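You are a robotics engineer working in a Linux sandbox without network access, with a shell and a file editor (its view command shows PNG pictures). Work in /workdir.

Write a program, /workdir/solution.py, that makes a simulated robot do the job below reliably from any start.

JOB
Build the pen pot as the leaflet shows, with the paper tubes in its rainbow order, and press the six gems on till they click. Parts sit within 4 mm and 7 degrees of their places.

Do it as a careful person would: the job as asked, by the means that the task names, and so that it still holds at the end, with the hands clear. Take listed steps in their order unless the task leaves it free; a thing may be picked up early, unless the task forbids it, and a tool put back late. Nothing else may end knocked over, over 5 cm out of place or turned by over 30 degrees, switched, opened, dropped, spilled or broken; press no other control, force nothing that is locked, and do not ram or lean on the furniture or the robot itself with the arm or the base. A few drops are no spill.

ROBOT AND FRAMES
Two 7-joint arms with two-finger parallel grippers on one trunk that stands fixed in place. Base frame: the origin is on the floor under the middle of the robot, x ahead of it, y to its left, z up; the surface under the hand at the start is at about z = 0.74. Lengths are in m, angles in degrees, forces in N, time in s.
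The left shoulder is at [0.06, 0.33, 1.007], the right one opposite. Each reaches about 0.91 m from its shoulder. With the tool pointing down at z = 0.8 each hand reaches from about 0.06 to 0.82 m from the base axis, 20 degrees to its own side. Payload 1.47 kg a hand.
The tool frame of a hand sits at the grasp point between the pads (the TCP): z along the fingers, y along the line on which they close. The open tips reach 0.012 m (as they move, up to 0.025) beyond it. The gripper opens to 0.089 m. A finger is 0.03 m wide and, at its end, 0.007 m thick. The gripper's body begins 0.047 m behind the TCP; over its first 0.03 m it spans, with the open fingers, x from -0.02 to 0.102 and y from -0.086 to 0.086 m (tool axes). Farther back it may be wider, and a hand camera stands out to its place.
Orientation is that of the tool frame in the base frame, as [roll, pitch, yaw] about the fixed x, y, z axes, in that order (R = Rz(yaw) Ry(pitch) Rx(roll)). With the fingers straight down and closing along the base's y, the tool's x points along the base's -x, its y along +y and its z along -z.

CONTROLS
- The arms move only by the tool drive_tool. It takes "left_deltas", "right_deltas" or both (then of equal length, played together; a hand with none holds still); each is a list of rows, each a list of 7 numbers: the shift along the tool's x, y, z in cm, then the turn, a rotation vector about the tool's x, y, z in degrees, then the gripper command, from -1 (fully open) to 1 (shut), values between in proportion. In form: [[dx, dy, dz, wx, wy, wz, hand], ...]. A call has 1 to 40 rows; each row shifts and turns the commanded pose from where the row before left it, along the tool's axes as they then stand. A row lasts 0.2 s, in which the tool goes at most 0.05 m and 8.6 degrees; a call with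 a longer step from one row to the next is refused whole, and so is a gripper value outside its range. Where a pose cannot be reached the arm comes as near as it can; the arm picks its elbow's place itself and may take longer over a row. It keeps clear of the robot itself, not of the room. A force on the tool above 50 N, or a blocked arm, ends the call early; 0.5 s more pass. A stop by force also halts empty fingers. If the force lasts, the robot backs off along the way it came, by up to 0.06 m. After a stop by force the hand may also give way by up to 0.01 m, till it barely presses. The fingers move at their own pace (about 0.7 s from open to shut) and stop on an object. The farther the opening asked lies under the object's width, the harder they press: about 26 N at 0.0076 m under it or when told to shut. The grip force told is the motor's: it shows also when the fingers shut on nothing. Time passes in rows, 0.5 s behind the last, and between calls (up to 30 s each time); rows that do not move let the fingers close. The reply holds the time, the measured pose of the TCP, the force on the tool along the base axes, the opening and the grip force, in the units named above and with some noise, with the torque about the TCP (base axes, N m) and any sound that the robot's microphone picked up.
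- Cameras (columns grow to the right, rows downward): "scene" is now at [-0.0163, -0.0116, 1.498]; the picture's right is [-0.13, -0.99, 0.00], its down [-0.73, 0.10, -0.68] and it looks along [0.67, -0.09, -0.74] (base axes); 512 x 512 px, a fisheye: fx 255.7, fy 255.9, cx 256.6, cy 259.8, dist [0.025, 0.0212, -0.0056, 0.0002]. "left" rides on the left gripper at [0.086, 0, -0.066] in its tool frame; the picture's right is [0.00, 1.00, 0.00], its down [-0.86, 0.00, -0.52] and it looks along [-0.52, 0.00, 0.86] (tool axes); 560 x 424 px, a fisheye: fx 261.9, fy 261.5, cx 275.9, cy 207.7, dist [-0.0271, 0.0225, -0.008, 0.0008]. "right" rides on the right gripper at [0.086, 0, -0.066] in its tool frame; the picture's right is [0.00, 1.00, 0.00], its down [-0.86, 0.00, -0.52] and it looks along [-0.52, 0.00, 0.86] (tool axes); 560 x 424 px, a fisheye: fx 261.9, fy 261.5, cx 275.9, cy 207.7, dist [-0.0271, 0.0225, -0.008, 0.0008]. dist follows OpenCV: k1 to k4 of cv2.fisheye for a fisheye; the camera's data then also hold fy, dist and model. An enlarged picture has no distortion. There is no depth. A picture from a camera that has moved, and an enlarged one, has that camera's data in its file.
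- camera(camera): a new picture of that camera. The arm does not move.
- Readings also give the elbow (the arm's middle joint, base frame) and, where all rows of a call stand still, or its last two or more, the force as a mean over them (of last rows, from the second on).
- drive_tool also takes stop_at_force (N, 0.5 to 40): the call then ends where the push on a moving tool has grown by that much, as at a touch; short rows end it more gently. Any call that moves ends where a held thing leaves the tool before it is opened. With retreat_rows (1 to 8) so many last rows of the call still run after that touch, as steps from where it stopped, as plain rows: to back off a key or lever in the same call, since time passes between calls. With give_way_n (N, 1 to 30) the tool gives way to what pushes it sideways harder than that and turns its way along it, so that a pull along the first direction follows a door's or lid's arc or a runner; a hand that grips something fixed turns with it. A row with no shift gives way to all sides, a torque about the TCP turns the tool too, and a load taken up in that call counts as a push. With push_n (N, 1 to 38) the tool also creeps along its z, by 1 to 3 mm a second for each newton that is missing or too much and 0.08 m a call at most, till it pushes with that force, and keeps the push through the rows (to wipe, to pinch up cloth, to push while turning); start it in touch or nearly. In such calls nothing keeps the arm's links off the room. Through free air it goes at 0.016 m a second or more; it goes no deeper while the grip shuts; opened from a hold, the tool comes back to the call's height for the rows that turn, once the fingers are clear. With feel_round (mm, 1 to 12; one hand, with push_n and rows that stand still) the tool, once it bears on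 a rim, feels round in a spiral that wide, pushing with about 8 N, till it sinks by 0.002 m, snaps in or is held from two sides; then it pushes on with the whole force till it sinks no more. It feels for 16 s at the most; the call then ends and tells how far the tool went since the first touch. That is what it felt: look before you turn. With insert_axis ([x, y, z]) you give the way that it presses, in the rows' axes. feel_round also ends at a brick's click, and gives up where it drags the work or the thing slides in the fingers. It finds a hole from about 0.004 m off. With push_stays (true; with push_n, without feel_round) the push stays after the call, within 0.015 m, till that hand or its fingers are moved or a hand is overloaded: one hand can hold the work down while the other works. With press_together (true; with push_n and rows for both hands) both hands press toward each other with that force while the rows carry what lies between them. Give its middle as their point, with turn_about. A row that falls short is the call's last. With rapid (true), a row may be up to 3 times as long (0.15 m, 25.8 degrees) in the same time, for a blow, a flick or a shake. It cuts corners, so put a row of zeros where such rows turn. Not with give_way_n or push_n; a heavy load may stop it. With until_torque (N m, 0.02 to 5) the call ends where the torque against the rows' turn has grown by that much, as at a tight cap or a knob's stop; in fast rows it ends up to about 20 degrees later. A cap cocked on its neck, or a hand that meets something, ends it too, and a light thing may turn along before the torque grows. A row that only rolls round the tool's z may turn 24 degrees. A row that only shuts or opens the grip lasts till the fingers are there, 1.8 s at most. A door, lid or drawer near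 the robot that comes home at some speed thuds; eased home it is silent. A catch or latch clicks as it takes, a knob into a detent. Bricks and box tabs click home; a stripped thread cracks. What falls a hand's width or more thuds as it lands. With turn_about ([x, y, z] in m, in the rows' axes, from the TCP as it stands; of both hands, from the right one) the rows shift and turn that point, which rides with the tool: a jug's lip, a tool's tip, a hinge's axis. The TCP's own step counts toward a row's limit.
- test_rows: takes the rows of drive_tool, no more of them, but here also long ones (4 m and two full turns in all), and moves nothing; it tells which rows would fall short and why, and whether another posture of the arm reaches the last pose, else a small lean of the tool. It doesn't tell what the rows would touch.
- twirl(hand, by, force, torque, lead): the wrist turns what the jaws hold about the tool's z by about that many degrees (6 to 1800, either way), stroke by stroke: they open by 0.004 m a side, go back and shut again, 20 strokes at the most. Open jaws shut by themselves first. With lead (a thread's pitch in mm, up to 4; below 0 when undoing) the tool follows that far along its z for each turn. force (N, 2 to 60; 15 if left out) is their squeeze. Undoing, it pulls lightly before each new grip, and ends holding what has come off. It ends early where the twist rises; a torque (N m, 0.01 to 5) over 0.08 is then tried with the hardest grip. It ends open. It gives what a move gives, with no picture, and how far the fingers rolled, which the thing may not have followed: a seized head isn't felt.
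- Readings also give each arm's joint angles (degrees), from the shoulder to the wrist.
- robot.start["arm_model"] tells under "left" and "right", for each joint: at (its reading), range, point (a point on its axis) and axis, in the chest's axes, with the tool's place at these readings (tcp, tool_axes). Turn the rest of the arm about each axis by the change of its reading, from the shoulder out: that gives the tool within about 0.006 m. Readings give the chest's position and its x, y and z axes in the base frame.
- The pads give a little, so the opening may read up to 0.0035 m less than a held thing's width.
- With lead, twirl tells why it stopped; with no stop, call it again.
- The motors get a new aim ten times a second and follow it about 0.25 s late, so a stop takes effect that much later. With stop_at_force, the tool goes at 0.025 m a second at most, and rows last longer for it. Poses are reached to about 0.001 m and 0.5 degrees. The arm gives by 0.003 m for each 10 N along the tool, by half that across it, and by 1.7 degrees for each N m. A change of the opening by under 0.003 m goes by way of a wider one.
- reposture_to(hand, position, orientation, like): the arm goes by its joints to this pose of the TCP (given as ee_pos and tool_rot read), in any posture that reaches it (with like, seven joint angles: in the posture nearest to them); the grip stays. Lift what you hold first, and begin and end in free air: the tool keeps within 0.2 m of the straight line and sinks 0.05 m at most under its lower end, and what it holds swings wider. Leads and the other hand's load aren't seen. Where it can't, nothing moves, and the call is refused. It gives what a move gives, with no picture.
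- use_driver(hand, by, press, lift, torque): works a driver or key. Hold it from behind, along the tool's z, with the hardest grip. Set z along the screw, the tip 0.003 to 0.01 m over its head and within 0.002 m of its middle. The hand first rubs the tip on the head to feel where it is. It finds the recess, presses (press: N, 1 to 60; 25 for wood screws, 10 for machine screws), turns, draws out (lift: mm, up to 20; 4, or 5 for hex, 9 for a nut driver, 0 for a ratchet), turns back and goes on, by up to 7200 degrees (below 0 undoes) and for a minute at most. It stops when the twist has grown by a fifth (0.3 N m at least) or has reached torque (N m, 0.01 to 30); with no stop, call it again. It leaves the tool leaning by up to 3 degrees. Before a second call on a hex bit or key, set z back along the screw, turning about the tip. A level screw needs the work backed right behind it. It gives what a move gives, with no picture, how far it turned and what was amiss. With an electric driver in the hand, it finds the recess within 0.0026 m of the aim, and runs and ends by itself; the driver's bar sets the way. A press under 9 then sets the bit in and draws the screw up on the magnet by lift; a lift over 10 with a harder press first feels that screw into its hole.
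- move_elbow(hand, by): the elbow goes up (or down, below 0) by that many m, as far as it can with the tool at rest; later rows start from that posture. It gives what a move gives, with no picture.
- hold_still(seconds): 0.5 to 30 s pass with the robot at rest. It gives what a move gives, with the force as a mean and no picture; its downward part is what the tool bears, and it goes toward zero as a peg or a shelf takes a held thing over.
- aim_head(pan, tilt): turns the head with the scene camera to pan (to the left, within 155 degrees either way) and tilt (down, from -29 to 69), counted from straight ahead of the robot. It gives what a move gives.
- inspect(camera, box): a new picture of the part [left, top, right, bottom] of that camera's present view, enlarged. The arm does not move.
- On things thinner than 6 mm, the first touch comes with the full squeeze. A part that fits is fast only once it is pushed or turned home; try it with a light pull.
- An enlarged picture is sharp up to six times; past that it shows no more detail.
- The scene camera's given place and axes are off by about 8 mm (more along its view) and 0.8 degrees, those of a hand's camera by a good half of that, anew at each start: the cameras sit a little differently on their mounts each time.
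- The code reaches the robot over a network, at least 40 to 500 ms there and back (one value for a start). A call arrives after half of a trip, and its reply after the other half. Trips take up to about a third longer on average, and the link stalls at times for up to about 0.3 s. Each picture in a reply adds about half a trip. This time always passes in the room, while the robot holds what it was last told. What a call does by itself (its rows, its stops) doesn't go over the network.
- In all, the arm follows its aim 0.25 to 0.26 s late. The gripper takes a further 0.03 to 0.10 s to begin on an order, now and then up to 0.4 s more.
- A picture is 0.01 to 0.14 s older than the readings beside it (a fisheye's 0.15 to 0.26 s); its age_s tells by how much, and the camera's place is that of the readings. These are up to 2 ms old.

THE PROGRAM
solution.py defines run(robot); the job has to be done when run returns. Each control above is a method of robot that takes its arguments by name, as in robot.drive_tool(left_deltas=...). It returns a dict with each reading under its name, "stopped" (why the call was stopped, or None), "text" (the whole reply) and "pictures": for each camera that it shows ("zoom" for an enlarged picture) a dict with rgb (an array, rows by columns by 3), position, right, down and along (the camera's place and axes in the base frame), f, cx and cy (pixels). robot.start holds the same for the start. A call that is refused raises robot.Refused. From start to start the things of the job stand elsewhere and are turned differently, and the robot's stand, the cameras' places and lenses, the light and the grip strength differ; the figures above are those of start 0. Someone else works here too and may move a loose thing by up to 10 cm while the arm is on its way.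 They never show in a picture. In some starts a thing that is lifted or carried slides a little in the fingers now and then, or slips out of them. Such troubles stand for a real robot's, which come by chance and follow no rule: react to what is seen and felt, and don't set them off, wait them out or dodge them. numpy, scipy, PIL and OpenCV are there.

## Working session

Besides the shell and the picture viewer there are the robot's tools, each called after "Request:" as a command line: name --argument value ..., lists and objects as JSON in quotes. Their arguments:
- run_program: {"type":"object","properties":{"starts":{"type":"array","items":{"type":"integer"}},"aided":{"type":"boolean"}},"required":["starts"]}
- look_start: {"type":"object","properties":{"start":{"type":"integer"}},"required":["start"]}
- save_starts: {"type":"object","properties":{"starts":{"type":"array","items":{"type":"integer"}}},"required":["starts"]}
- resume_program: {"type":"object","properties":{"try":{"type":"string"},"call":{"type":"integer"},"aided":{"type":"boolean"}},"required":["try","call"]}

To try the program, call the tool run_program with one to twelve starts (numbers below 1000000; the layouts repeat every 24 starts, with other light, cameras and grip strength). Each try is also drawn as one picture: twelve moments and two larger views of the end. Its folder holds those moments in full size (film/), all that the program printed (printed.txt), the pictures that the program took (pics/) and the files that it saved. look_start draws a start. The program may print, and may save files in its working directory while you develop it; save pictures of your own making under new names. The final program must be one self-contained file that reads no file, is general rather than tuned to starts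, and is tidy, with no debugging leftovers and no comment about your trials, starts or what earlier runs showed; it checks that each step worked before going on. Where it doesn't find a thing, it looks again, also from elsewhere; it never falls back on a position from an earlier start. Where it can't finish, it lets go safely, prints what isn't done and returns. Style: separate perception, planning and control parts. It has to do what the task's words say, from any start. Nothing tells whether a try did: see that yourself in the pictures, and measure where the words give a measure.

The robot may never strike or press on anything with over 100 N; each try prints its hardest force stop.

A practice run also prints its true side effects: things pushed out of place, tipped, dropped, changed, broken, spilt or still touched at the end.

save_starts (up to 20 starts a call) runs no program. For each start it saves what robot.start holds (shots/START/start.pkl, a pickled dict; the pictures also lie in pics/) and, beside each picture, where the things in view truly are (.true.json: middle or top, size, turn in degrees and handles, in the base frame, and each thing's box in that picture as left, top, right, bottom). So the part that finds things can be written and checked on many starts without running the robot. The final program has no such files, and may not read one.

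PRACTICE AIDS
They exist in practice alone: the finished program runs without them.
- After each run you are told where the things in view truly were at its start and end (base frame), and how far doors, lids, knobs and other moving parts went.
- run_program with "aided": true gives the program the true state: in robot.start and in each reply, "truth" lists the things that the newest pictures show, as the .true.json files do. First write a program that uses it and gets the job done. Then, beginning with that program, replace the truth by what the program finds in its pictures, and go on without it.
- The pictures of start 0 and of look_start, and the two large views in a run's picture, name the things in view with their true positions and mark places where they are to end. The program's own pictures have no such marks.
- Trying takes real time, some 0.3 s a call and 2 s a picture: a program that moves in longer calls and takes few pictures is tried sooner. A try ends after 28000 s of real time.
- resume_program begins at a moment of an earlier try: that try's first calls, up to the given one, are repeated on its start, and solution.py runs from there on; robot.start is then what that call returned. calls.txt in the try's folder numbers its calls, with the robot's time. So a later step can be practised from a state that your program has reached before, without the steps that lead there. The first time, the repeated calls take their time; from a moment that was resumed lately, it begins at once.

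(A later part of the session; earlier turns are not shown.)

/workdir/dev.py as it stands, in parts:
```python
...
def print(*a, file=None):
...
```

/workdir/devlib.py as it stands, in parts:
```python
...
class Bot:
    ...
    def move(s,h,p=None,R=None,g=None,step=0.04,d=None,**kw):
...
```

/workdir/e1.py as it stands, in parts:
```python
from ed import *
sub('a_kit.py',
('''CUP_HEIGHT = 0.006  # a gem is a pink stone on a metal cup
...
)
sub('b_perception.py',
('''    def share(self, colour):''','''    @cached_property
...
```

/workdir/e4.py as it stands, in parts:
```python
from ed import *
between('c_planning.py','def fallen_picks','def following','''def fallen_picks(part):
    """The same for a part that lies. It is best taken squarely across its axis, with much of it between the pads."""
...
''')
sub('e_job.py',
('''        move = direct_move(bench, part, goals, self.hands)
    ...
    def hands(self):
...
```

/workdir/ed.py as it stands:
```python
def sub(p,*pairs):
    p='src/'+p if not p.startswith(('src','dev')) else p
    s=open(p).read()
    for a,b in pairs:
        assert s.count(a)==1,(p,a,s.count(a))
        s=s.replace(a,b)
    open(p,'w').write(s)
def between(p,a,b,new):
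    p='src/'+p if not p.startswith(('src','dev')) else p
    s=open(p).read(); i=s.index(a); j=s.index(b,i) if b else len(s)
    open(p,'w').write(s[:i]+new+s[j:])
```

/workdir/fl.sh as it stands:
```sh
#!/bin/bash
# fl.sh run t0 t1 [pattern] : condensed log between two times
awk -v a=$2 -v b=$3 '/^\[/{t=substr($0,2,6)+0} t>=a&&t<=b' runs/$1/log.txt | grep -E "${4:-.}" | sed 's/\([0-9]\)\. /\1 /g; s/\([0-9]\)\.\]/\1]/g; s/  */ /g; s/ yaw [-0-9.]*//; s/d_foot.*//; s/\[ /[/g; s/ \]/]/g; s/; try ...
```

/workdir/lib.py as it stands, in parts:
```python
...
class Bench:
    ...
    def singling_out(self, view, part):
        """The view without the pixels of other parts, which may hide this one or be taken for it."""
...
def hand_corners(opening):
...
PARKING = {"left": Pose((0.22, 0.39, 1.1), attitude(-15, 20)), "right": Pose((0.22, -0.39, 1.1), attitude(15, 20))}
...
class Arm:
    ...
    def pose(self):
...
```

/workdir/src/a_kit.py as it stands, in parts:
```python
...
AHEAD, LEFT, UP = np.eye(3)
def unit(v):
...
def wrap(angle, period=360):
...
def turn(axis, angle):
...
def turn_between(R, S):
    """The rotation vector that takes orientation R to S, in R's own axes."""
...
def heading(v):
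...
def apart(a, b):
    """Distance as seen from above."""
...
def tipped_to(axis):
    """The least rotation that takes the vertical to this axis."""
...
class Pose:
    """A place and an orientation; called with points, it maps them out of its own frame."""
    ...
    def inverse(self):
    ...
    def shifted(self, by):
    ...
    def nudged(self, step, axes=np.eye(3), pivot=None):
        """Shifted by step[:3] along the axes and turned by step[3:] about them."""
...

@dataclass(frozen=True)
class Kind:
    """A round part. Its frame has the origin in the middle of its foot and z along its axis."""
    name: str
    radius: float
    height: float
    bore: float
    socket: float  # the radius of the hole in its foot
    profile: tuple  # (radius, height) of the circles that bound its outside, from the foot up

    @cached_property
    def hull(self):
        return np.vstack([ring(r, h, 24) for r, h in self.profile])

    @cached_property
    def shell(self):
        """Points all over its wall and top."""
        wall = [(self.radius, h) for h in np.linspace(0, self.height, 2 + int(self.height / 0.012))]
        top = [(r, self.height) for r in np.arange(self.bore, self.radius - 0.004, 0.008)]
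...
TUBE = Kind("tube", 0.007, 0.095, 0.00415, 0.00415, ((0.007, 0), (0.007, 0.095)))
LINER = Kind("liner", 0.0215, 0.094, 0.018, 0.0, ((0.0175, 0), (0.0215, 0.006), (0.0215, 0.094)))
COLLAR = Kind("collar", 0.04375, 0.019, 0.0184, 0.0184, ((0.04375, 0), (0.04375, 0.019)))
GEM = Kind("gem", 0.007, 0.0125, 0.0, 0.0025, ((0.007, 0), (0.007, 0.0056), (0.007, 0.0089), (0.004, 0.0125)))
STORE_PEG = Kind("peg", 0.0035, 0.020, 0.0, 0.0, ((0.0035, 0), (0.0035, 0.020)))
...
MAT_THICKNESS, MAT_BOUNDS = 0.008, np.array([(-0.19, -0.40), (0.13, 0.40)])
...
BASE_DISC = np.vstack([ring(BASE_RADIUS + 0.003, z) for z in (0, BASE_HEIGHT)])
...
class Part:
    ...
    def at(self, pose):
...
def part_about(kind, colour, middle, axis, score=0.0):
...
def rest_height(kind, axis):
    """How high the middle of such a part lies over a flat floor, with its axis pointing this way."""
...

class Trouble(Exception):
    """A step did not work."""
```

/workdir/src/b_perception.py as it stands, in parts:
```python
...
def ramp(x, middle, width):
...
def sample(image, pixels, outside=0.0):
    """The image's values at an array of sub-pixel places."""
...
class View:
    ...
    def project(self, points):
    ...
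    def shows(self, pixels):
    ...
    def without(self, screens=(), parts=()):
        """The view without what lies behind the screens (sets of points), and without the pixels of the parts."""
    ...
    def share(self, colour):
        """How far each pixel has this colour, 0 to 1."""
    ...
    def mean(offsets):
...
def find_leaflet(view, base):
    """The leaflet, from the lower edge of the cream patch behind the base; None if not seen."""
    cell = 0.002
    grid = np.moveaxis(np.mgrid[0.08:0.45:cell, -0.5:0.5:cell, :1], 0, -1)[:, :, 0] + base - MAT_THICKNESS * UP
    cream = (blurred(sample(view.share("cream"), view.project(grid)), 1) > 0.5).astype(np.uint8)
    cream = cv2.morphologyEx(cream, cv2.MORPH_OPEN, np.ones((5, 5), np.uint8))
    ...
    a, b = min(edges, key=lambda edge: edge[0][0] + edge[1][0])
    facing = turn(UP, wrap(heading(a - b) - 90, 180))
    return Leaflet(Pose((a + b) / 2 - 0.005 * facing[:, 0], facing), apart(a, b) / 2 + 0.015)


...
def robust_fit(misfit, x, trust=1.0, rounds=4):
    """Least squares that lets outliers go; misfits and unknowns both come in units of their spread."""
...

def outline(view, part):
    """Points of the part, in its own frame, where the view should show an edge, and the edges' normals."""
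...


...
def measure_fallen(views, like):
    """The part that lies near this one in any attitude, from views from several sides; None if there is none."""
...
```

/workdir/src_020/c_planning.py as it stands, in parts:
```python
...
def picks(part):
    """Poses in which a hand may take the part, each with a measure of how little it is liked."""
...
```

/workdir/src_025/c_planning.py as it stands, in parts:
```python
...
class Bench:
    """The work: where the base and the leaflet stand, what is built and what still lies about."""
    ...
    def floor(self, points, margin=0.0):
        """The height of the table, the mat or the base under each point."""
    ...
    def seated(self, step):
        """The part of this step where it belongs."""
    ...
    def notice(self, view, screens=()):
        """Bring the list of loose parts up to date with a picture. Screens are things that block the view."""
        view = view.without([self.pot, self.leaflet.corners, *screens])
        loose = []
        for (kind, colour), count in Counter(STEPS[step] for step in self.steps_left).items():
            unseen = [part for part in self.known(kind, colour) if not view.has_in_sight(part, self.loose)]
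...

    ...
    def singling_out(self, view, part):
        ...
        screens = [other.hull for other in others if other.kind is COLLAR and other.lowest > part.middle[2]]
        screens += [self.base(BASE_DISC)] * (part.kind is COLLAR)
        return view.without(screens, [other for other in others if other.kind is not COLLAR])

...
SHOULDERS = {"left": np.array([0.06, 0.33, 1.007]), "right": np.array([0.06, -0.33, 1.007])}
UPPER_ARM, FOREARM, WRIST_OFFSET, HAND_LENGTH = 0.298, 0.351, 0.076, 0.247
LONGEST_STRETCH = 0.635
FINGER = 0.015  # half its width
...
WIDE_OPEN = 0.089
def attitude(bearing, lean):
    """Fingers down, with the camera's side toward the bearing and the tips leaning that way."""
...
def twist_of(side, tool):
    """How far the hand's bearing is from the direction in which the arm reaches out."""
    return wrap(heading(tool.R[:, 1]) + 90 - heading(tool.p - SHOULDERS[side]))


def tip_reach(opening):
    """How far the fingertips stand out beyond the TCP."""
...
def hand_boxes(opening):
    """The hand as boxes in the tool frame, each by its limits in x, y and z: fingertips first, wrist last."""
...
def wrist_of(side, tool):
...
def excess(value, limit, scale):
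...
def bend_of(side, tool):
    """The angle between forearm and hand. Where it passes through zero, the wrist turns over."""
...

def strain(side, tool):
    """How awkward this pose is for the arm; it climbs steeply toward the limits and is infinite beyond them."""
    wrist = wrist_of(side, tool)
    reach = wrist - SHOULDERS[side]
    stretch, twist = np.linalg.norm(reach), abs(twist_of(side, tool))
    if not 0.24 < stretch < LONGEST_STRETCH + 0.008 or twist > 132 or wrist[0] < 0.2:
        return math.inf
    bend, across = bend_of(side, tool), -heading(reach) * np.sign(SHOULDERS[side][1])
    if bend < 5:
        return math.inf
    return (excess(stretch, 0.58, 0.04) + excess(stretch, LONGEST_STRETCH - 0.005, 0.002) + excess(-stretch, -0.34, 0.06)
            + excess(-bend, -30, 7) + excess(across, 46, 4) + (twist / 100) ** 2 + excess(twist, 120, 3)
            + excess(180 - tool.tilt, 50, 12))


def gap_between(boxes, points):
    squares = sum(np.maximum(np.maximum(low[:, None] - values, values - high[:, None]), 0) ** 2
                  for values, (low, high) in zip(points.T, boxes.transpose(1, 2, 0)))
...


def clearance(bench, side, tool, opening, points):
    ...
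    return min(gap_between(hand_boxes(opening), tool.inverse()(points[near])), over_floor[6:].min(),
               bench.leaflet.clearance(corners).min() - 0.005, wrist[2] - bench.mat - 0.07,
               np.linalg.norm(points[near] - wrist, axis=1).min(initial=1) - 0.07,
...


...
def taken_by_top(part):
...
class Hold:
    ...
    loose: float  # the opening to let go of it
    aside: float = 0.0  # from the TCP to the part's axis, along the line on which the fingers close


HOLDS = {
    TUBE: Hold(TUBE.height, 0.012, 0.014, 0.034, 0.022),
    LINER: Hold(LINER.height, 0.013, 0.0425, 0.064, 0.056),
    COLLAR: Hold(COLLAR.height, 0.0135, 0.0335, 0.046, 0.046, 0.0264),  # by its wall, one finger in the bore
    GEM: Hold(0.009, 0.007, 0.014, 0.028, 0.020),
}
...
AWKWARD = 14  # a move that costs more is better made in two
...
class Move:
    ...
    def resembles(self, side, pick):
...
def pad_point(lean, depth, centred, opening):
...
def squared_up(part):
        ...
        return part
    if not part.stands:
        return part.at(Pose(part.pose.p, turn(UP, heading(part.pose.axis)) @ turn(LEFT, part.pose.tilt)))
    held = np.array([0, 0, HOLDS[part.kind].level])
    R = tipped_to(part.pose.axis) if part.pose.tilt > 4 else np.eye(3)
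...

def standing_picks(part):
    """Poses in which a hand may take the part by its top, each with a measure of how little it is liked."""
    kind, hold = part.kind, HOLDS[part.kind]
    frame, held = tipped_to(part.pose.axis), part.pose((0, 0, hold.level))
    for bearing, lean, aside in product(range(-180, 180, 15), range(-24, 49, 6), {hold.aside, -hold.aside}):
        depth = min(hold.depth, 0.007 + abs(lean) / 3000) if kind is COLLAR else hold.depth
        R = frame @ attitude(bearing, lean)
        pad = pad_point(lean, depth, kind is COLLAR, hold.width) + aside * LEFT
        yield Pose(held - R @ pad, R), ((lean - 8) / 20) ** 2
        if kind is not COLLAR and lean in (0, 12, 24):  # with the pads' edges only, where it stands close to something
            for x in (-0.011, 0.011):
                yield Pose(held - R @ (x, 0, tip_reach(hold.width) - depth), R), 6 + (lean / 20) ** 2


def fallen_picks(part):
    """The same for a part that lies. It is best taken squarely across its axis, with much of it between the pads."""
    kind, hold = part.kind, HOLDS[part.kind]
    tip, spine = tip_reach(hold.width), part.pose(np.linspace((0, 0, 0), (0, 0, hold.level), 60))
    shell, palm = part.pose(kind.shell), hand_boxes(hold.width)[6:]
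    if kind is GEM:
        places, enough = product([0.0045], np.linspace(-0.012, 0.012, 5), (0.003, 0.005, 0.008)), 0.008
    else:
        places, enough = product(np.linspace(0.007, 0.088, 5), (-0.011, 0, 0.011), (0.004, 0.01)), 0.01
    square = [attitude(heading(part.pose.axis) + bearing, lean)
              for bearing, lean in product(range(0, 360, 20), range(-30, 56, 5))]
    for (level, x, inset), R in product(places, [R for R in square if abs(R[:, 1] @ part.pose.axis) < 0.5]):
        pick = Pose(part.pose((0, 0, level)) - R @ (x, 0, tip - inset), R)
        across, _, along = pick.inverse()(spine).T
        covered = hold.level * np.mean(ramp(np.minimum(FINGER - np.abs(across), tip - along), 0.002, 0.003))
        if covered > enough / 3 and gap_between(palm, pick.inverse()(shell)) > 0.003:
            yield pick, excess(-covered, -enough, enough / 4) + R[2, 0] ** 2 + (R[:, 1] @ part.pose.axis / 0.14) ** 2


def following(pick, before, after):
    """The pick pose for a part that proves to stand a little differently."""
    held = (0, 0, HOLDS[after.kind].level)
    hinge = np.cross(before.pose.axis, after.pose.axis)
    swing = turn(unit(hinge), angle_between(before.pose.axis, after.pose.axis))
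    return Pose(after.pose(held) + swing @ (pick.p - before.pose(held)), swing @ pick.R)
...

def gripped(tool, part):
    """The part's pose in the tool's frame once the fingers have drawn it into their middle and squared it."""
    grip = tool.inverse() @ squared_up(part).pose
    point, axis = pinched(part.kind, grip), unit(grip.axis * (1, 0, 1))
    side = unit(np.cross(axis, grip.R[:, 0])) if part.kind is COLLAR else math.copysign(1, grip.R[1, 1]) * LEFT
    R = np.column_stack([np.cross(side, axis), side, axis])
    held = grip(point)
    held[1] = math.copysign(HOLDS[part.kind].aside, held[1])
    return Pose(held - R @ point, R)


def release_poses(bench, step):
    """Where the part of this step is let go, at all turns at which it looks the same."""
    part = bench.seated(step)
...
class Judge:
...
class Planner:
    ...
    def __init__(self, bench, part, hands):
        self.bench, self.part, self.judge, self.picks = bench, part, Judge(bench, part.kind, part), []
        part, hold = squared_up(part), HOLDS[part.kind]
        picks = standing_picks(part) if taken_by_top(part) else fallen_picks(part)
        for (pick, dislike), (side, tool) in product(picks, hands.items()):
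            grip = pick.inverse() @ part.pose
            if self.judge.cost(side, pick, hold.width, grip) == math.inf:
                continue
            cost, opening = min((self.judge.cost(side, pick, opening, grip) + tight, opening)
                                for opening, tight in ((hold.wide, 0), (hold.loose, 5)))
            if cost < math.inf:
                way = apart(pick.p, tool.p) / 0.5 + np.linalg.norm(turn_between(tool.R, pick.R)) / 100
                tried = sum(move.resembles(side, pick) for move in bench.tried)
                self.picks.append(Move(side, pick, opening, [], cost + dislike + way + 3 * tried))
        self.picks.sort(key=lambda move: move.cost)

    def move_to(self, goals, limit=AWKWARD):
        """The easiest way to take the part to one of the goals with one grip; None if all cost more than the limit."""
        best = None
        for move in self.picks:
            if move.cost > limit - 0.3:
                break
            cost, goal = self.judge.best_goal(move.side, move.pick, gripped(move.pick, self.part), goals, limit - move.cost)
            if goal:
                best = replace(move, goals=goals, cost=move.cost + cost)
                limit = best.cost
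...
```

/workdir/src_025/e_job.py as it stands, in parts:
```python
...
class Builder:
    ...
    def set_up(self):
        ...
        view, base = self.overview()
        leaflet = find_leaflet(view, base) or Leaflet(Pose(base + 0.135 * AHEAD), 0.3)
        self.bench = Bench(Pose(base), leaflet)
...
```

```bash
cd /workdir; python - <<'E'
from ed import *
between('a_kit.py','@dataclass\nclass Leaflet','class Trouble','''@dataclass
class Leaflet:
    """The leaning board behind the work. Its frame lies on the lower edge of its face, x into it and y along it."""
    foot: Pose
    half_width: float
    SLOPE, HEIGHT, OVER_TABLE = math.tan(math.radians(29)), 0.28, 0.006

    def clearance(self, points):
        x, y, z = np.moveaxis(self.foot.inverse()(points), -1, 0)
        before = (z * self.SLOPE - x) / math.hypot(1, self.SLOPE)
        return np.max([before, -x, np.abs(y) - self.half_width, z - self.HEIGHT], axis=0)

    @property
    def corners(self):
        return self.foot([(z * self.SLOPE, y * self.half_width, z) for y in (-1, 1) for z in (0.003, self.HEIGHT)])


''')
sub('b_perception.py',
('''    cell = 0.002
    grid = np.moveaxis(np.mgrid[0.08:0.45:cell, -0.5:0.5:cell, :1], 0, -1)[:, :, 0] + base - MAT_THICKNESS * UP
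''','''    cell, origin = 0.002, base + (Leaflet.OVER_TABLE - MAT_THICKNESS) * UP
    grid = origin + np.moveaxis(np.mgrid[0.08:0.45:cell, -0.5:0.5:cell, :1], 0, -1)[:, :, 0]
'''),
('''    facing = turn(UP, wrap(heading(a - b) - 90, 180))
    return Leaflet(Pose((a + b) / 2 - 0.005 * facing[:, 0], facing), apart(a, b) / 2 + 0.015)
''','''    return Leaflet(Pose((a + b) / 2, turn(UP, wrap(heading(a - b) - 90, 180))), apart(a, b) / 2 + 0.015)
'''),
('''def outline(view, part):''','''def measure_leaflet(view, leaflet):
    """The leaflet with its foot on the edge of the cream patch, where the view shows enough of that."""
    grid = leaflet.foot(np.moveaxis(np.mgrid[-0.015:0.015:0.0005, -0.2:0.2:0.004, :1], 0, -1)[:, :, 0])
    cream = cv2.blur(sample(view.share("cream"), view.project(grid)), (1, 5))
    steps = (cream[5:] - cream[:-5]) * view.shows(view.project(grid)).all(axis=0)
    edge = grid[steps.argmax(axis=0) + 2, np.arange(grid.shape[1])][steps.max(axis=0) > 0.6]
    if len(edge) < 15:
        return leaflet
    spread = np.array([0.005, 0, 0, 0, 0, 1])
    x = robust_fit(lambda x: leaflet.foot.nudged(x * spread).inverse()(edge)[:, 0] / 0.001, np.zeros(6), 0.2)
    return replace(leaflet, foot=leaflet.foot.nudged(x * spread))


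def outline(view, part):'''))
sub('c_planning.py',
('''        view = view.without([self.pot, self.leaflet.corners, *screens])
        loose = []
''','''        if view.tool:
            self.leaflet = measure_leaflet(view, self.leaflet)
        view, loose = view.without([self.pot, self.leaflet.corners, *screens]), []
'''),
('''        screens += [self.base(BASE_DISC)] * (part.kind is COLLAR)
''','''        screens += {COLLAR: [self.base(BASE_DISC), self.leaflet.corners], GEM: [self.leaflet.corners]}.get(part.kind, [])
'''),
('''    """How far the hand's bearing is from the direction in which the arm reaches out."""
    return wrap(heading(tool.R[:, 1]) + 90 - heading(tool.p - SHOULDERS[side]))
''','''    """How far the hand's bearing is from the direction in which the arm reaches out. It can turn farther inward."""
    middle = 30 * INWARD[side]
    return middle + wrap(heading(tool.R[:, 1]) + 90 - heading(tool.p - SHOULDERS[side]) - middle)
'''),
('''UPPER_ARM, FOREARM''','''INWARD = {"left": -1, "right": 1}
UPPER_ARM, FOREARM'''),
('''bench.leaflet.clearance(corners).min() - 0.005, wrist''','''bench.leaflet.clearance(corners).min() - 0.001, wrist'''),
('''    if not part.stands:
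        return part.at(Pose(part.pose.p, turn(UP, heading(part.pose.axis)) @ turn(LEFT, part.pose.tilt)))
''','''    if not part.stands:
        return part.at(Pose(part.pose.p, turn(UP, heading(part.pose.axis)) @ turn(LEFT, part.pose.tilt)))
'''))
between('c_planning.py','def strain','def gap_between','''def strain(side, tool):
    """How awkward this pose is for the arm; it climbs steeply toward the limits and is infinite beyond them."""
    wrist = wrist_of(side, tool)
    reach = wrist - SHOULDERS[side]
    stretch, twist = np.linalg.norm(reach), INWARD[side] * twist_of(side, tool)
    overtwist = max(-twist - 120, twist + 70 * max(tool.R[2, 0], 0) - 180)
    if not 0.24 < stretch < LONGEST_STRETCH + 0.008 or overtwist > 12 or wrist[0] < 0.2:
        return math.inf
    bend, across = bend_of(side, tool), INWARD[side] * heading(reach)
    if bend < 5:
        return math.inf
    return (excess(stretch, 0.58, 0.04) + excess(stretch, LONGEST_STRETCH - 0.005, 0.002)
            + excess(-stretch, -0.34, 0.06) + excess(-bend, -30, 7) + excess(across, 46, 4)
            + (twist / 100) ** 2 + excess(overtwist, 0, 3) + excess(180 - tool.tilt, 50, 12))


''')
sub('e_job.py',('Leaflet(Pose(base + 0.135 * AHEAD), 0.3)','Leaflet(Pose(base + 0.14 * AHEAD), 0.3)'))
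E
./build.sh; cat > cov.py <<'E'
"""cov.py kind tilt heading bx by gap : map of the cheapest pick"""
import sys,importlib,os
L=importlib.import_module(os.environ.get('LIB','lib')); globals().update({k:v for k,v in vars(L).items() if not k.startswith('__')})
import time
kind={'gem':GEM,'tube':TUBE}[sys.argv[1]]; tilt,hd,bx,by,gap=map(float,sys.argv[2:7]); b=np.array([bx,by,.748])
B=Bench(Pose(b),Leaflet(Pose(b+[.13+gap/1000,0,-.002]),.23))
for s in range(14 if kind is GEM else 11): B.built[s]=B.seated(s)
B.pegs=[Part(STORE_PEG,'',Pose(b+[x,y*s,0])) for x in (-.005,.065) for y in (.14,.205,.27) for s in (1,-1)]
xs=np.array(eval(os.environ.get('XS','[160,150,140,120,100,80,60,40,0,-40,-60,-80,-100]')))/1000; ys=np.array(eval(os.environ.get('YS','[200,110,85,60,30,0,-30,-60,-85,-110,-200]')))/1000
t0=time.time(); n=0; print('     '+''.join(f'{y*1000:5.0f}' for y in ys))
for x in xs:
    row=''
    for y in ys:
        ax=turn(UP,hd)@turn(LEFT,tilt)@UP; m=b+[x,y,0]; m[2]=B.floor(m)+rest_height(kind,ax); p=part_about(kind,'pink',m,ax,1); B.loose=[p]
        if apart(p.pose(kind.shell),b).min()<.05 or B.leaflet.clearance(p.hull).min()<0: row+='    #'; continue
        P=Planner(B,p,dict(PARKING)); n+=1; row+=f'{P.picks[0].cost:4.0f}{P.picks[0].side[0]}' if P.picks else '    .'
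    print(f'{x*1000:5.0f}'+row,flush=True)
print(f'{(time.time()-t0)/n:.2f}s each')
E
(python cov.py gem 0 0 .545 .045 36 > v/c1.txt &  python cov.py gem 0 0 .695 -.055 36 > v/c2.txt; wait); cat v/c1.txt v/c2.txt
```

```text
       200  110   85   60   30    0  -30  -60  -85 -110 -200
  160    #    #    #    #    #    #    #    #    #    #    #
  150  39l  14r  12r  42r    .  37l    .  27l  15l  13l  10l
  140  19l  12r  21r    .    .    .    .    .  15l  10l  12l
  120   1l   1l   1l   1l   2l   2l   2r   2r   2r   1r   1r
  100   1l   1l   1l   2l   3l   6l   3r   2r   1r   1r   1r
   80   1l   1l   1l   3l   5l  11l   5r   3r   1r   1r   1r
   60   2l   2l   3l   5l    .    .    .   5r   3r   2r   2r
   40   1l   2l   4l   7l    #    #    #   7r   4r   2l   1r
    0   1l   4l   5l  10l    #    #    #  14r   5r   3l   1r
  -40   1l   1l   4l  11l    #    #    #  11r   4r   1l   1r
  -60   1l   1l   3l   9l  20r  35r  18l   7l   3r   1l   1r
  -80   1l   1l   2l   5l   9l  12l   7l   4l   1l   1r   1r
 -100   1l   1l   1l   2r   3l   4l   4r   1l   1l   1r   1r
1.11s each
       200  110   85   60   30    0  -30  -60  -85 -110 -200
  160    #    #    #    #    #    #    #    #    #    #    #
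  150  21l  15l  67l    .    .  44r    .  34r  34r    .  33r
  140  10l  15l    .    .    .    .    .    .  34r  11r  10r
  120   3l   4l   4l   6l   9l  19r   5r   4r   3r   3r   2r
  100   2l   3l   4l   5l  33l    .  12r   4r   2r   2r   2r
   80   2l   3l   3l   6l    .    .    .   5r   2r   2r   2r
   60   3l   4l   3l   9l    .    .    .   8r   3r   3r   2r
   40   2l   5l   3l  10l    #    #    #   9r   3r   4r   2r
    0   2l   3l   5r  10l    #    #    #  10r   5r   3r   2r
  -40   1l   1l   4r   9l    #    #    #   8r   4r   1r   1r
  -60   1l   1l   3l   5r  11r  23l   8l   6l   3l   1r   1r
  -80   1l   1l   1l   3l   5l   6l   5l   3r   1r   1r   1r
 -100   1l   1l   1r   1r   2l   3r   2r   1r   1r   1r   1r
0.61s each
```

```bash
cd /workdir; python - <<'E'
from ed import *
between('c_planning.py','def standing_picks','def following','''def standing_picks(part):
    """Poses in which a hand may take the part by its top, each with a measure of how little it is liked."""
    kind, hold = part.kind, HOLDS[part.kind]
    frame, held = tipped_to(part.pose.axis), part.pose((0, 0, hold.level))
    for bearing, lean, aside in product(range(-180, 180, 15), range(-24, 49, 6), {hold.aside, -hold.aside}):
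        depth = min(hold.depth, 0.007 + abs(lean) / 3000) if kind is COLLAR else hold.depth
        R = frame @ attitude(bearing, lean)
        pad = pad_point(lean, depth, kind is COLLAR, hold.width) + aside * LEFT
        yield Pose(held - R @ pad, R), ((lean - 8) / 20) ** 2
        if kind is not COLLAR and lean % 12 == 0:  # off the pads' middle, where the part stands close to something
            for x, share in product((-0.011, -0.006, 0.006, 0.011), (1, 0.6)):
                yield Pose(held - R @ (x, 0, tip_reach(hold.width) - share * depth), R), 6 / share + (lean / 20) ** 2


def fallen_picks(part):
    """The same for a part that lies. It is best taken squarely across its axis, with much of it between the pads.

    Taken askew, it swings round as the fingers close. A gem may also be taken by its ends.
    """
    kind, hold = part.kind, HOLDS[part.kind]
    tip, spine = tip_reach(hold.width), part.pose(np.linspace((0, 0, 0), (0, 0, hold.level), 60))
    shell, palm = part.pose(kind.shell), hand_boxes(hold.width)[6:]
    if kind is GEM:
        places, enough = list(product([0.005], np.linspace(-0.012, 0.012, 7), (0.003, 0.005, 0.008))), 0.008
    else:
        places, enough = list(product(np.linspace(0.007, 0.088, 5), (-0.011, 0, 0.011), (0.004, 0.01))), 0.01
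    for R in (attitude(*angles) for angles in product(range(0, 360, 10), range(-30, 55, 6))):
        askew = abs(R[:, 1] @ part.pose.axis)
        dislike = R[2, 0] ** 2 + min((askew / 0.14) ** 2, 8 + (1 - askew ** 2) / 0.02 if kind is GEM else math.inf)
        for level, x, inset in places if askew < hold.askew else ():
            pick = Pose(part.pose((0, 0, level)) - R @ (x, 0, tip - inset), R)
            across, _, along = pick.inverse()(spine).T
            covered = hold.level * np.mean(ramp(np.minimum(FINGER - np.abs(across), tip - along), 0.002, 0.003))
            if covered > enough / 3 and gap_between(palm, pick.inverse()(shell)) > 0.003:
                yield pick, dislike + excess(-covered, -enough, enough / 4)


''')
between('c_planning.py','def gripped','def release_poses','''def gripped(tool, part):
    """The part's pose in the tool's frame once the fingers have drawn it into their middle and squared it."""
    grip = tool.inverse() @ squared_up(part).pose
    lengthwise = LEFT if part.kind is GEM and abs(grip.axis[1]) > 0.76 else 1 - LEFT
    point, axis = pinched(part.kind, grip), unit(grip.axis * lengthwise)
    side = unit(np.cross(axis, grip.R[:, 0]) if part.kind is COLLAR else (grip.R[:, 1] + 1e-9) * (1 - lengthwise))
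    R = np.column_stack([np.cross(side, axis), side, axis])
    held = grip(point)
    held[1] = math.copysign(HOLDS[part.kind].aside, held[1])
    return Pose(held - R @ point, R)


''')
sub('c_planning.py',
('''    aside: float = 0.0  #''','''    askew: float  # how far its axis may point along the line on which the fingers close, as a cosine
    aside: float = 0.0  #'''),
('''part's axis, along the line on which the fingers close
''','''part's axis, along that line
'''),
('0.034, 0.022),','0.034, 0.022, 0.83),'),('0.064, 0.056),','0.064, 0.056, 0.5),'),('0.046, 0.046, 0.0264),  # by its wall, one finger in the bore','0.046, 0.046, 0, 0.0264),  # by its wall, one finger in the bore'),('0.028, 0.020),','0.028, 0.020, 2),'))
between('c_planning.py','''        self.bench, self.part, self.judge, self.picks''','''    def move_to''','''        self.bench, self.part, self.judge, self.picks = bench, part, Judge(bench, part.kind, part), []
        picks, least = (standing_picks if taken_by_top(part) else fallen_picks)(squared_up(part)), math.inf
        for (pick, dislike), (side, tool) in product(sorted(picks, key=lambda pick: pick[1]), hands.items()):
            if dislike > least + (5 if part.stands else AWKWARD):
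                break
            cost, opening = self.best_opening(side, pick)
            if cost < math.inf:
                way = apart(pick.p, tool.p) / 0.5 + np.linalg.norm(turn_between(tool.R, pick.R)) / 100
                tried = sum(move.resembles(side, pick) for move in bench.tried)
                self.picks.append(Move(side, pick, opening, [], cost + dislike + way + 3 * tried))
                least = min(least, self.picks[-1].cost)
        self.picks.sort(key=lambda move: move.cost)

    def best_opening(self, side, pick):
        """The cost of a pick and the opening to come down with. A long part that lies askew needs a wider one."""
        hold, grip = HOLDS[self.part.kind], pick.inverse() @ self.part.pose
        if self.judge.cost(side, pick, hold.width, grip) == math.inf:
            return math.inf, None
        more = 0.036 * math.tan(math.asin(abs(grip.axis[1]))) * (self.part.kind in (TUBE, LINER)) - 0.003
        openings = [min(round(opening + max(more, 0), 3), WIDE_OPEN) for opening in (hold.wide, hold.loose)]
        return min((self.judge.cost(side, pick, opening, grip) + tight, opening)
                   for opening, tight in zip(openings, (0, 5)))

''')
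E
./build.sh; export XS='[155,150,145,140,120,100,80,60]' YS='[200,85,60,30,0,-30,-85,-200]'; (python cov.py gem 0 0 .545 .045 36 > v/c1.txt &  python cov.py gem 0 0 .695 -.055 36 > v/c2.txt; wait); paste v/c1.txt v/c2.txt;  export XS='[157,150,140,120,80,-70]' YS='[85,30,0,-60,-200]'; (python cov.py gem 145 -155 .545 .045 36 > v/c1.txt &  python cov.py gem 90 80 .645 -.055 36 > v/c2.txt; wait); paste v/c1.txt v/c2.txt
```

```text
       200   85   60   30    0  -30  -85 -200	       200   85   60   30    0  -30  -85 -200
  155    .    .    .    .    .    .    .  15l	  155    .    .    .    .    .    .    .    .
  150  39l  12r  42r    .  37l    .  15l  10l	  150  21l  67l    .    .  44r    .  34r  33r
  145  21l  19r  37r    .    .  42l  16l   7l	  145   9l  21l    .  58l    .  49r  24r  10r
  140  19l  21r  40r    .    .    .  15l  12l	  140  10l  36l    .    .    .    .  34r  10r
  120   1l   1l   1l   2l   2l   2r   2r   1r	  120   3l   4l   6l   9l  19r   5r   3r   2r
  100   1l   1l   2l   3l   6l   3r   1r   1r	  100   2l   4l   5l  33l    .  12r   2r   2r
   80   1l   1l   3l   5l  11l   5r   1r   1r	   80   2l   3l   6l    .    .    .   2r   2r
   60   2l   3l   5l    .    .    .   3r   2r	   60   3l   3l   9l    .    .    .   3r   2r
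1.30s each	0.41s each
        85   30    0  -60 -200	        85   30    0  -60 -200
  157    .    .    .    .  23l	  157    .    .    .    .    .
  150  23l    .    .  24r  10l	  150    .    .    .    .    .
  140  14l    .    .  21r   9l	  140  19l    .    .  42r  17r
  120   2l   7l   6l   2r   2r	  120  11l   7r   6r   5r   4r
   80   2l   7l  12l  11r   1r	   80   6l  11l    .   5r  10r
  -70   5l  12l  14l   4l   1r	  -70   3l  19r  25r   6r   2r
10.18s each	5.34s each
```

```bash
cd /workdir; cat > w4.py <<'E'
from y8 import *
from test_plan import desc,chain
run='025_start32'; V=load(run); B=bench_of(run); S=pickle.load(open(f'runs/{run}/states.pkl','rb')); d=S[min(S)]; L=Leaflet(Pose(*d['leaf'][:2]).shifted(.006*UP),d['leaf'][2])
for i in (12,16,24,62,103,129,134,139):
    L=measure_leaflet(view_of(V[i]),L); print(i,(L.foot.p-B.base.p)*1000,f'{heading(L.foot.R[:,0]):.2f}')
B.leaflet=L
for s in range(18): B.built[s]=B.seated(s)
B.pegs=[Part(STORE_PEG,'',Pose(B.base.p+[x,y*s,0])) for x in (-.005,.065) for y in (.14,.205,.27) for s in (1,-1)]
for i in (141,130):
    g=measure_fallen([B.singling_out(view_of(e),Part(GEM,'pink',Pose())) for e in V[i:i+3]],parts_of(V[i],'like')[0]); print(tell(g),'gap to leaflet',L.clearance(g.hull).min()*1000, 'lowest',g.lowest)
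    B.loose=[g]; t=time.time(); P=Planner(B,g,dict(PARKING)); print(len(P.picks),time.time()-t)
    for side in SHOULDERS:
        for m in [m for m in P.picks if m.side==side][:4]:
            c=m.pick(hand_corners(m.opening)); print(desc(side,m.pick),f'bearing {wrap(heading(m.pick.R[:,1])+90):.0f} cost {m.cost:.1f} strain {strain(side,m.pick):.1f} open {m.opening} gap {clearance(B,side,m.pick,m.opening,P.judge.points)*1000:.1f} leaf {L.clearance(c).min()*1000:.1f} low {(c[...,2].min()-.74)*1000:.1f} gem in tool',m.pick.inverse()(g.pose((0,0,.005)))*1000)
    B.loose=[]; print(chain(B,g,18))
E
python w4.py
```

```text
12 [160.7 -80.2  -2. ] 1.73
16 [160.7 -80.2  -2. ] 1.73
24 [161.  -80.2  -2. ] 1.62
62 [160.6 -80.2  -2. ] 1.65
103 [160.6 -80.2  -2. ] 1.65
129 [160.9 -80.2  -2. ] 1.61
134 [160.8 -80.2  -2. ] 1.81
139 [160.8 -80.2  -2. ] 1.82
gem foot [ 706.5 -191.   751.9] top [ 700.  -194.1  741.7] tilt 144.7 yaw -121.1 axis -155 sc 0.91 gap to leaflet -0.42299644508342926 lowest 0.7393739278978396
3 7.023936986923218
r168/0 bearing -180 cost 19.8 strain 2.8 open 0.028 gap 2.1 leaf 3.2 low 3.0 gem in tool [-12.    0.   20.2]
r168/0 bearing -180 cost 23.6 strain 2.8 open 0.028 gap 2.1 leaf 3.2 low 5.0 gem in tool [-12.    0.   22.2]
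r168/-6 bearing -180 cost 25.8 strain 2.8 open 0.028 gap 1.9 leaf 2.9 low 2.2 gem in tool [-12.    0.   22.2]
(['r168/0>77/47 t100 d0(20.8)', 'r70/-6>78/54 t30 d0(3.7)', 'r-14/-0>-11/-0 t0 d0(1.4)'], 14.042319059371948)
gem foot [686.1 -42.1 740.1] top [685.9 -41.4 752.6] tilt 3.3 yaw 0.3 axis 105 sc 0.78 gap to leaflet 12.840961049587541 lowest 0.7397468318200786
4 0.8654417991638184
l-149/-24 bearing -180 cost 31.6 strain 2.3 open 0.028 gap 1.6 leaf 2.6 low 1.8 gem in tool [ 7.6 -0.2 24.7]
l46/48 bearing 15 cost 37.8 strain 4.1 open 0.02 gap 1.5 leaf 3.4 low 1.5 gem in tool [-14.    0.2  20.9]
l46/48 bearing 15 cost 41.8 strain 4.0 open 0.02 gap 1.5 leaf 6.1 low 3.3 gem in tool [-14.    0.2  23.7]
r155/-24 bearing -180 cost 33.8 strain 4.6 open 0.028 gap 1.6 leaf 2.6 low 1.8 gem in tool [ 7.6 -0.2 24.7]
(['l-149/-24>-37/-24 t0 d0(32.4)', 'r-1/6>-11/6 t0 d0(1.7)'], 2.9762072563171387)
```

```bash
cd /workdir; export XS='[140,108,80,60]' YS='[120,60,-16,-90]'; (python cov.py tube 90 104 .695 .045 55 > v/c1.txt &  LIB=lib_old python cov.py tube 90 104 .695 .045 55 > v/c2.txt; wait); paste v/c1.txt v/c2.txt; export XS='[120,100,70]' YS='[120,60,0,-60]';  (python cov.py tube 90 20 .695 .045 55 > v/c1.txt &  python cov.py tube 90 60 .695 -.055 55 > v/c2.txt; wait); paste v/c1.txt v/c2.txt
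```

```text
       120   60  -16  -90	       120   60  -16  -90
  140  38l  50l    .  46r	  140  28l  31l    .    .
  108   7l   6l   9l  21r	  108   9l   7l   8l    .
   80   5l   4l  16r  15r	   80   6l   5l  69r  13r
   60   4l   4l    #  10r	   60   4l   3l    #  12r
2.59s each	0.88s each
       120   60    0  -60	       120   60    0  -60
  120   5l  10l  52r   8r	  120  25l  40l   9r   5r
  100   4l  15l    .  12r	  100  18l  34l  19r   4r
   70   4l    #    #  16l	   70  17l    #  51l   3r
2.90s each	2.63s each
```

```bash
cd /workdir; ./fl.sh 025_start9 200 900 "DROP|STEP.*green|heard|slipp|not |room|took|NEW|plan.*None|fallen|sight.*None" | head -70 | cut -c1-160
```

```text
[201 #110] took left twist -17 lean 18 open 0.0129 direct
[204 #111] DROPPED green tube in row 10/12 near [42.5 -2.6 130]
the green tube slipped out of the fingers
[222 #127] v32 notice 17 NEW green tube[677 -141]:0.37 
[222 #127] STEP 3 green tube foot[752 -157 748] top[752 -157 843] tilt 0.0 sc 0.84
[241 #136] took right twist 1 lean 24 open 0.0136 direct
[277 #157] took left twist -14 lean 18 open 0.0132 direct
[306 #174] took left twist -14 lean 12 open 0.0135 direct
[309 #175] >> ['heard: thud']
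[309 #175] DROPPED purple tube in row 7/12 near [22.6 37.2 134]
the purple tube slipped out of the fingers
[328 #191] v45 notice 14 NEW purple tube[703 178]:0.90 GONE green tube[677 -141]:0.37
[337 #193] v46 notice 15 NEW green tube[804 27.3]L:0.56 
[346 #199] took left twist -2 lean 12 open 0.014 direct
[349 #200] >> ['heard: thud']
[349 #200] DROPPED purple tube in row 6/9 near [23.1 38.3 130]
the purple tube slipped out of the fingers
[366 #216] v50 notice 15 NEW liner[563 174]L:0.76 GONE liner[539 167]:0.77
[375 #218] v51 notice 15 NEW purple tube[719 107]:0.92 GONE purple tube[720 98.5]:0.84
[383 #223] took left twist -26 lean 18 open 0.0136 direct
[400 #234] STEP 6 green tube foot[758 18.9 755] top[849 43.5 755] tilt 90.0 sc 0.71
[413 #242] v58 fallen x3 None 
the green tube is not where it was seen
[434 #257] v60 notice 14 NEW liner[539 164]:0.75 GONE liner[563 174]L:0.76
[451 #265] took right twist -4 lean 24 open 0.0137 direct
[479 #283] took right twist 10 lean 19 open 0.0141 direct
[506 #300] took right twist 15 lean 18 open 0.0135 direct
[524 #311] STEP 9 green tube foot[776 28.6 760] top[776 28.6 855] tilt 0.0 sc 0.65
[528 #315] v74 sight None 
[544 #324] v77 fallen x3 green tube foot[849 41.1 753] top[757 17.9 755] tilt 89.2 sc 0.84 d_top[-18.4 -10.7 -99.8] 
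[544 #324] plan 0.0s picks 0 None
there is no room to take the green tube
[578 #345] took right twist 7 lean 18 open 0.0131 direct
[606 #362] took right twist 21 lean 18 open 0.0137 direct
[624 #373] STEP 11 green tube foot[849 41.1 753] top[757 17.9 755] tilt 89.2 sc 0.84
[645 #385] v91 fallen x3 None 
the green tube is not where it was seen
[666 #400] STEP 11 green tube foot[750 15.2 767] top[842 39.8 767] tilt 90.0 sc 0.60
[684 #409] v97 fallen x3 None 
the green tube is not where it was seen
[732 #444] v106 notice 9 NEW green tube[779 79.3]:0.40 
[732 #444] STEP 11 green tube foot[779 79.3 748] top[779 79.3 843] tilt 0.0 sc 0.40
[738 #449] v108 sight None 
[750 #457] v111 fallen x3 green tube foot[849 40.9 753] top[757 17.9 754] tilt 89.8 sc 0.84 d_top[-21.3 -61.3 -88.9] 
[750 #457] plan 0.0s picks 0 None
there is no room to take the green tube
[773 #473] v113 notice 9 NEW liner[563 174]L:0.75 GONE liner[546 171]:0.82
[773 #473] STEP 11 green tube foot[849 40.9 753] top[757 17.9 754] tilt 89.8 sc 0.84
[791 #482] v117 fallen x3 None 
the green tube is not where it was seen
[812 #497] STEP 11 green tube foot[749 15.4 767] top[840 39.9 767] tilt 90.0 sc 0.60
[830 #506] v123 fallen x3 None 
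the green tube is not where it was seen
[851 #521] v125 notice 8 NEW liner[539 164]:0.76 GONE liner[563 174]L:0.75
[875 #539] v131 notice 8 NEW liner[545 171]:0.82 GONE liner[539 164]:0.76
[877 #541] v132 notice 9 NEW green tube[781 79.2]:0.44 
[877 #541] STEP 11 green tube foot[781 79.2 748] top[781 79.2 843] tilt 0.0 sc 0.44
[883 #546] v134 sight None 
[895 #554] v137 fallen x3 green tube foot[776 17.1 703] top[847 41.9 762] tilt 52.0 sc 0.52 d_top[65.5 -37.3 -80.9] 
the green tube is not where it was seen
```

```bash
cd /workdir; XS='[108]' YS='[-16]' python cov.py tube 90 14 .695 .045 55; python z8.py 025_start9 | head -12; python sv.py 025_start9 56:59 89:92 95:98 s=330 c=3
```

```text
       -16
  108  41r
3.47s each
025_start9 56 green tube None -> None 3.2s
025_start9 75 green tube [803.8  29.5 754.5] tilt 89 hd -166 sc 0.84 -> [803.8  29.5 754.6] tilt 89 hd -166 sc 0.84 3.3s
025_start9 89 green tube None -> None 3.6s
025_start9 95 green tube None -> None 3.3s
025_start9 109 green tube [803.9  29.4 753.9] tilt 90 hd -166 sc 0.84 -> [803.8  29.5 754.1] tilt 89 hd -166 sc 0.84 3.0s
025_start9 115 green tube None -> None 3.2s
025_start9 121 green tube None -> None 3.2s
025_start9 135 green tube [811.8  29.5 732.9] tilt 52 hd 19 sc 0.52 -> [811.9  29.5 732.8] tilt 52 hd 19 sc 0.51 3.1s
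025_start9 142 green tube [803.8  29.4 754.1] tilt 89 hd -166 sc 0.85 -> [803.8  29.5 754.2] tilt 89 hd -166 sc 0.85 3.1s
025_start9 148 green tube None -> None 3.4s
025_start9 155 green tube [803.9  29.3 753.7] tilt 90 hd -166 sc 0.84 -> [803.9  29.3 753.7] tilt 89 hd -166 sc 0.84 3.4s
025_start9 161 green tube None -> None 3.3s
```

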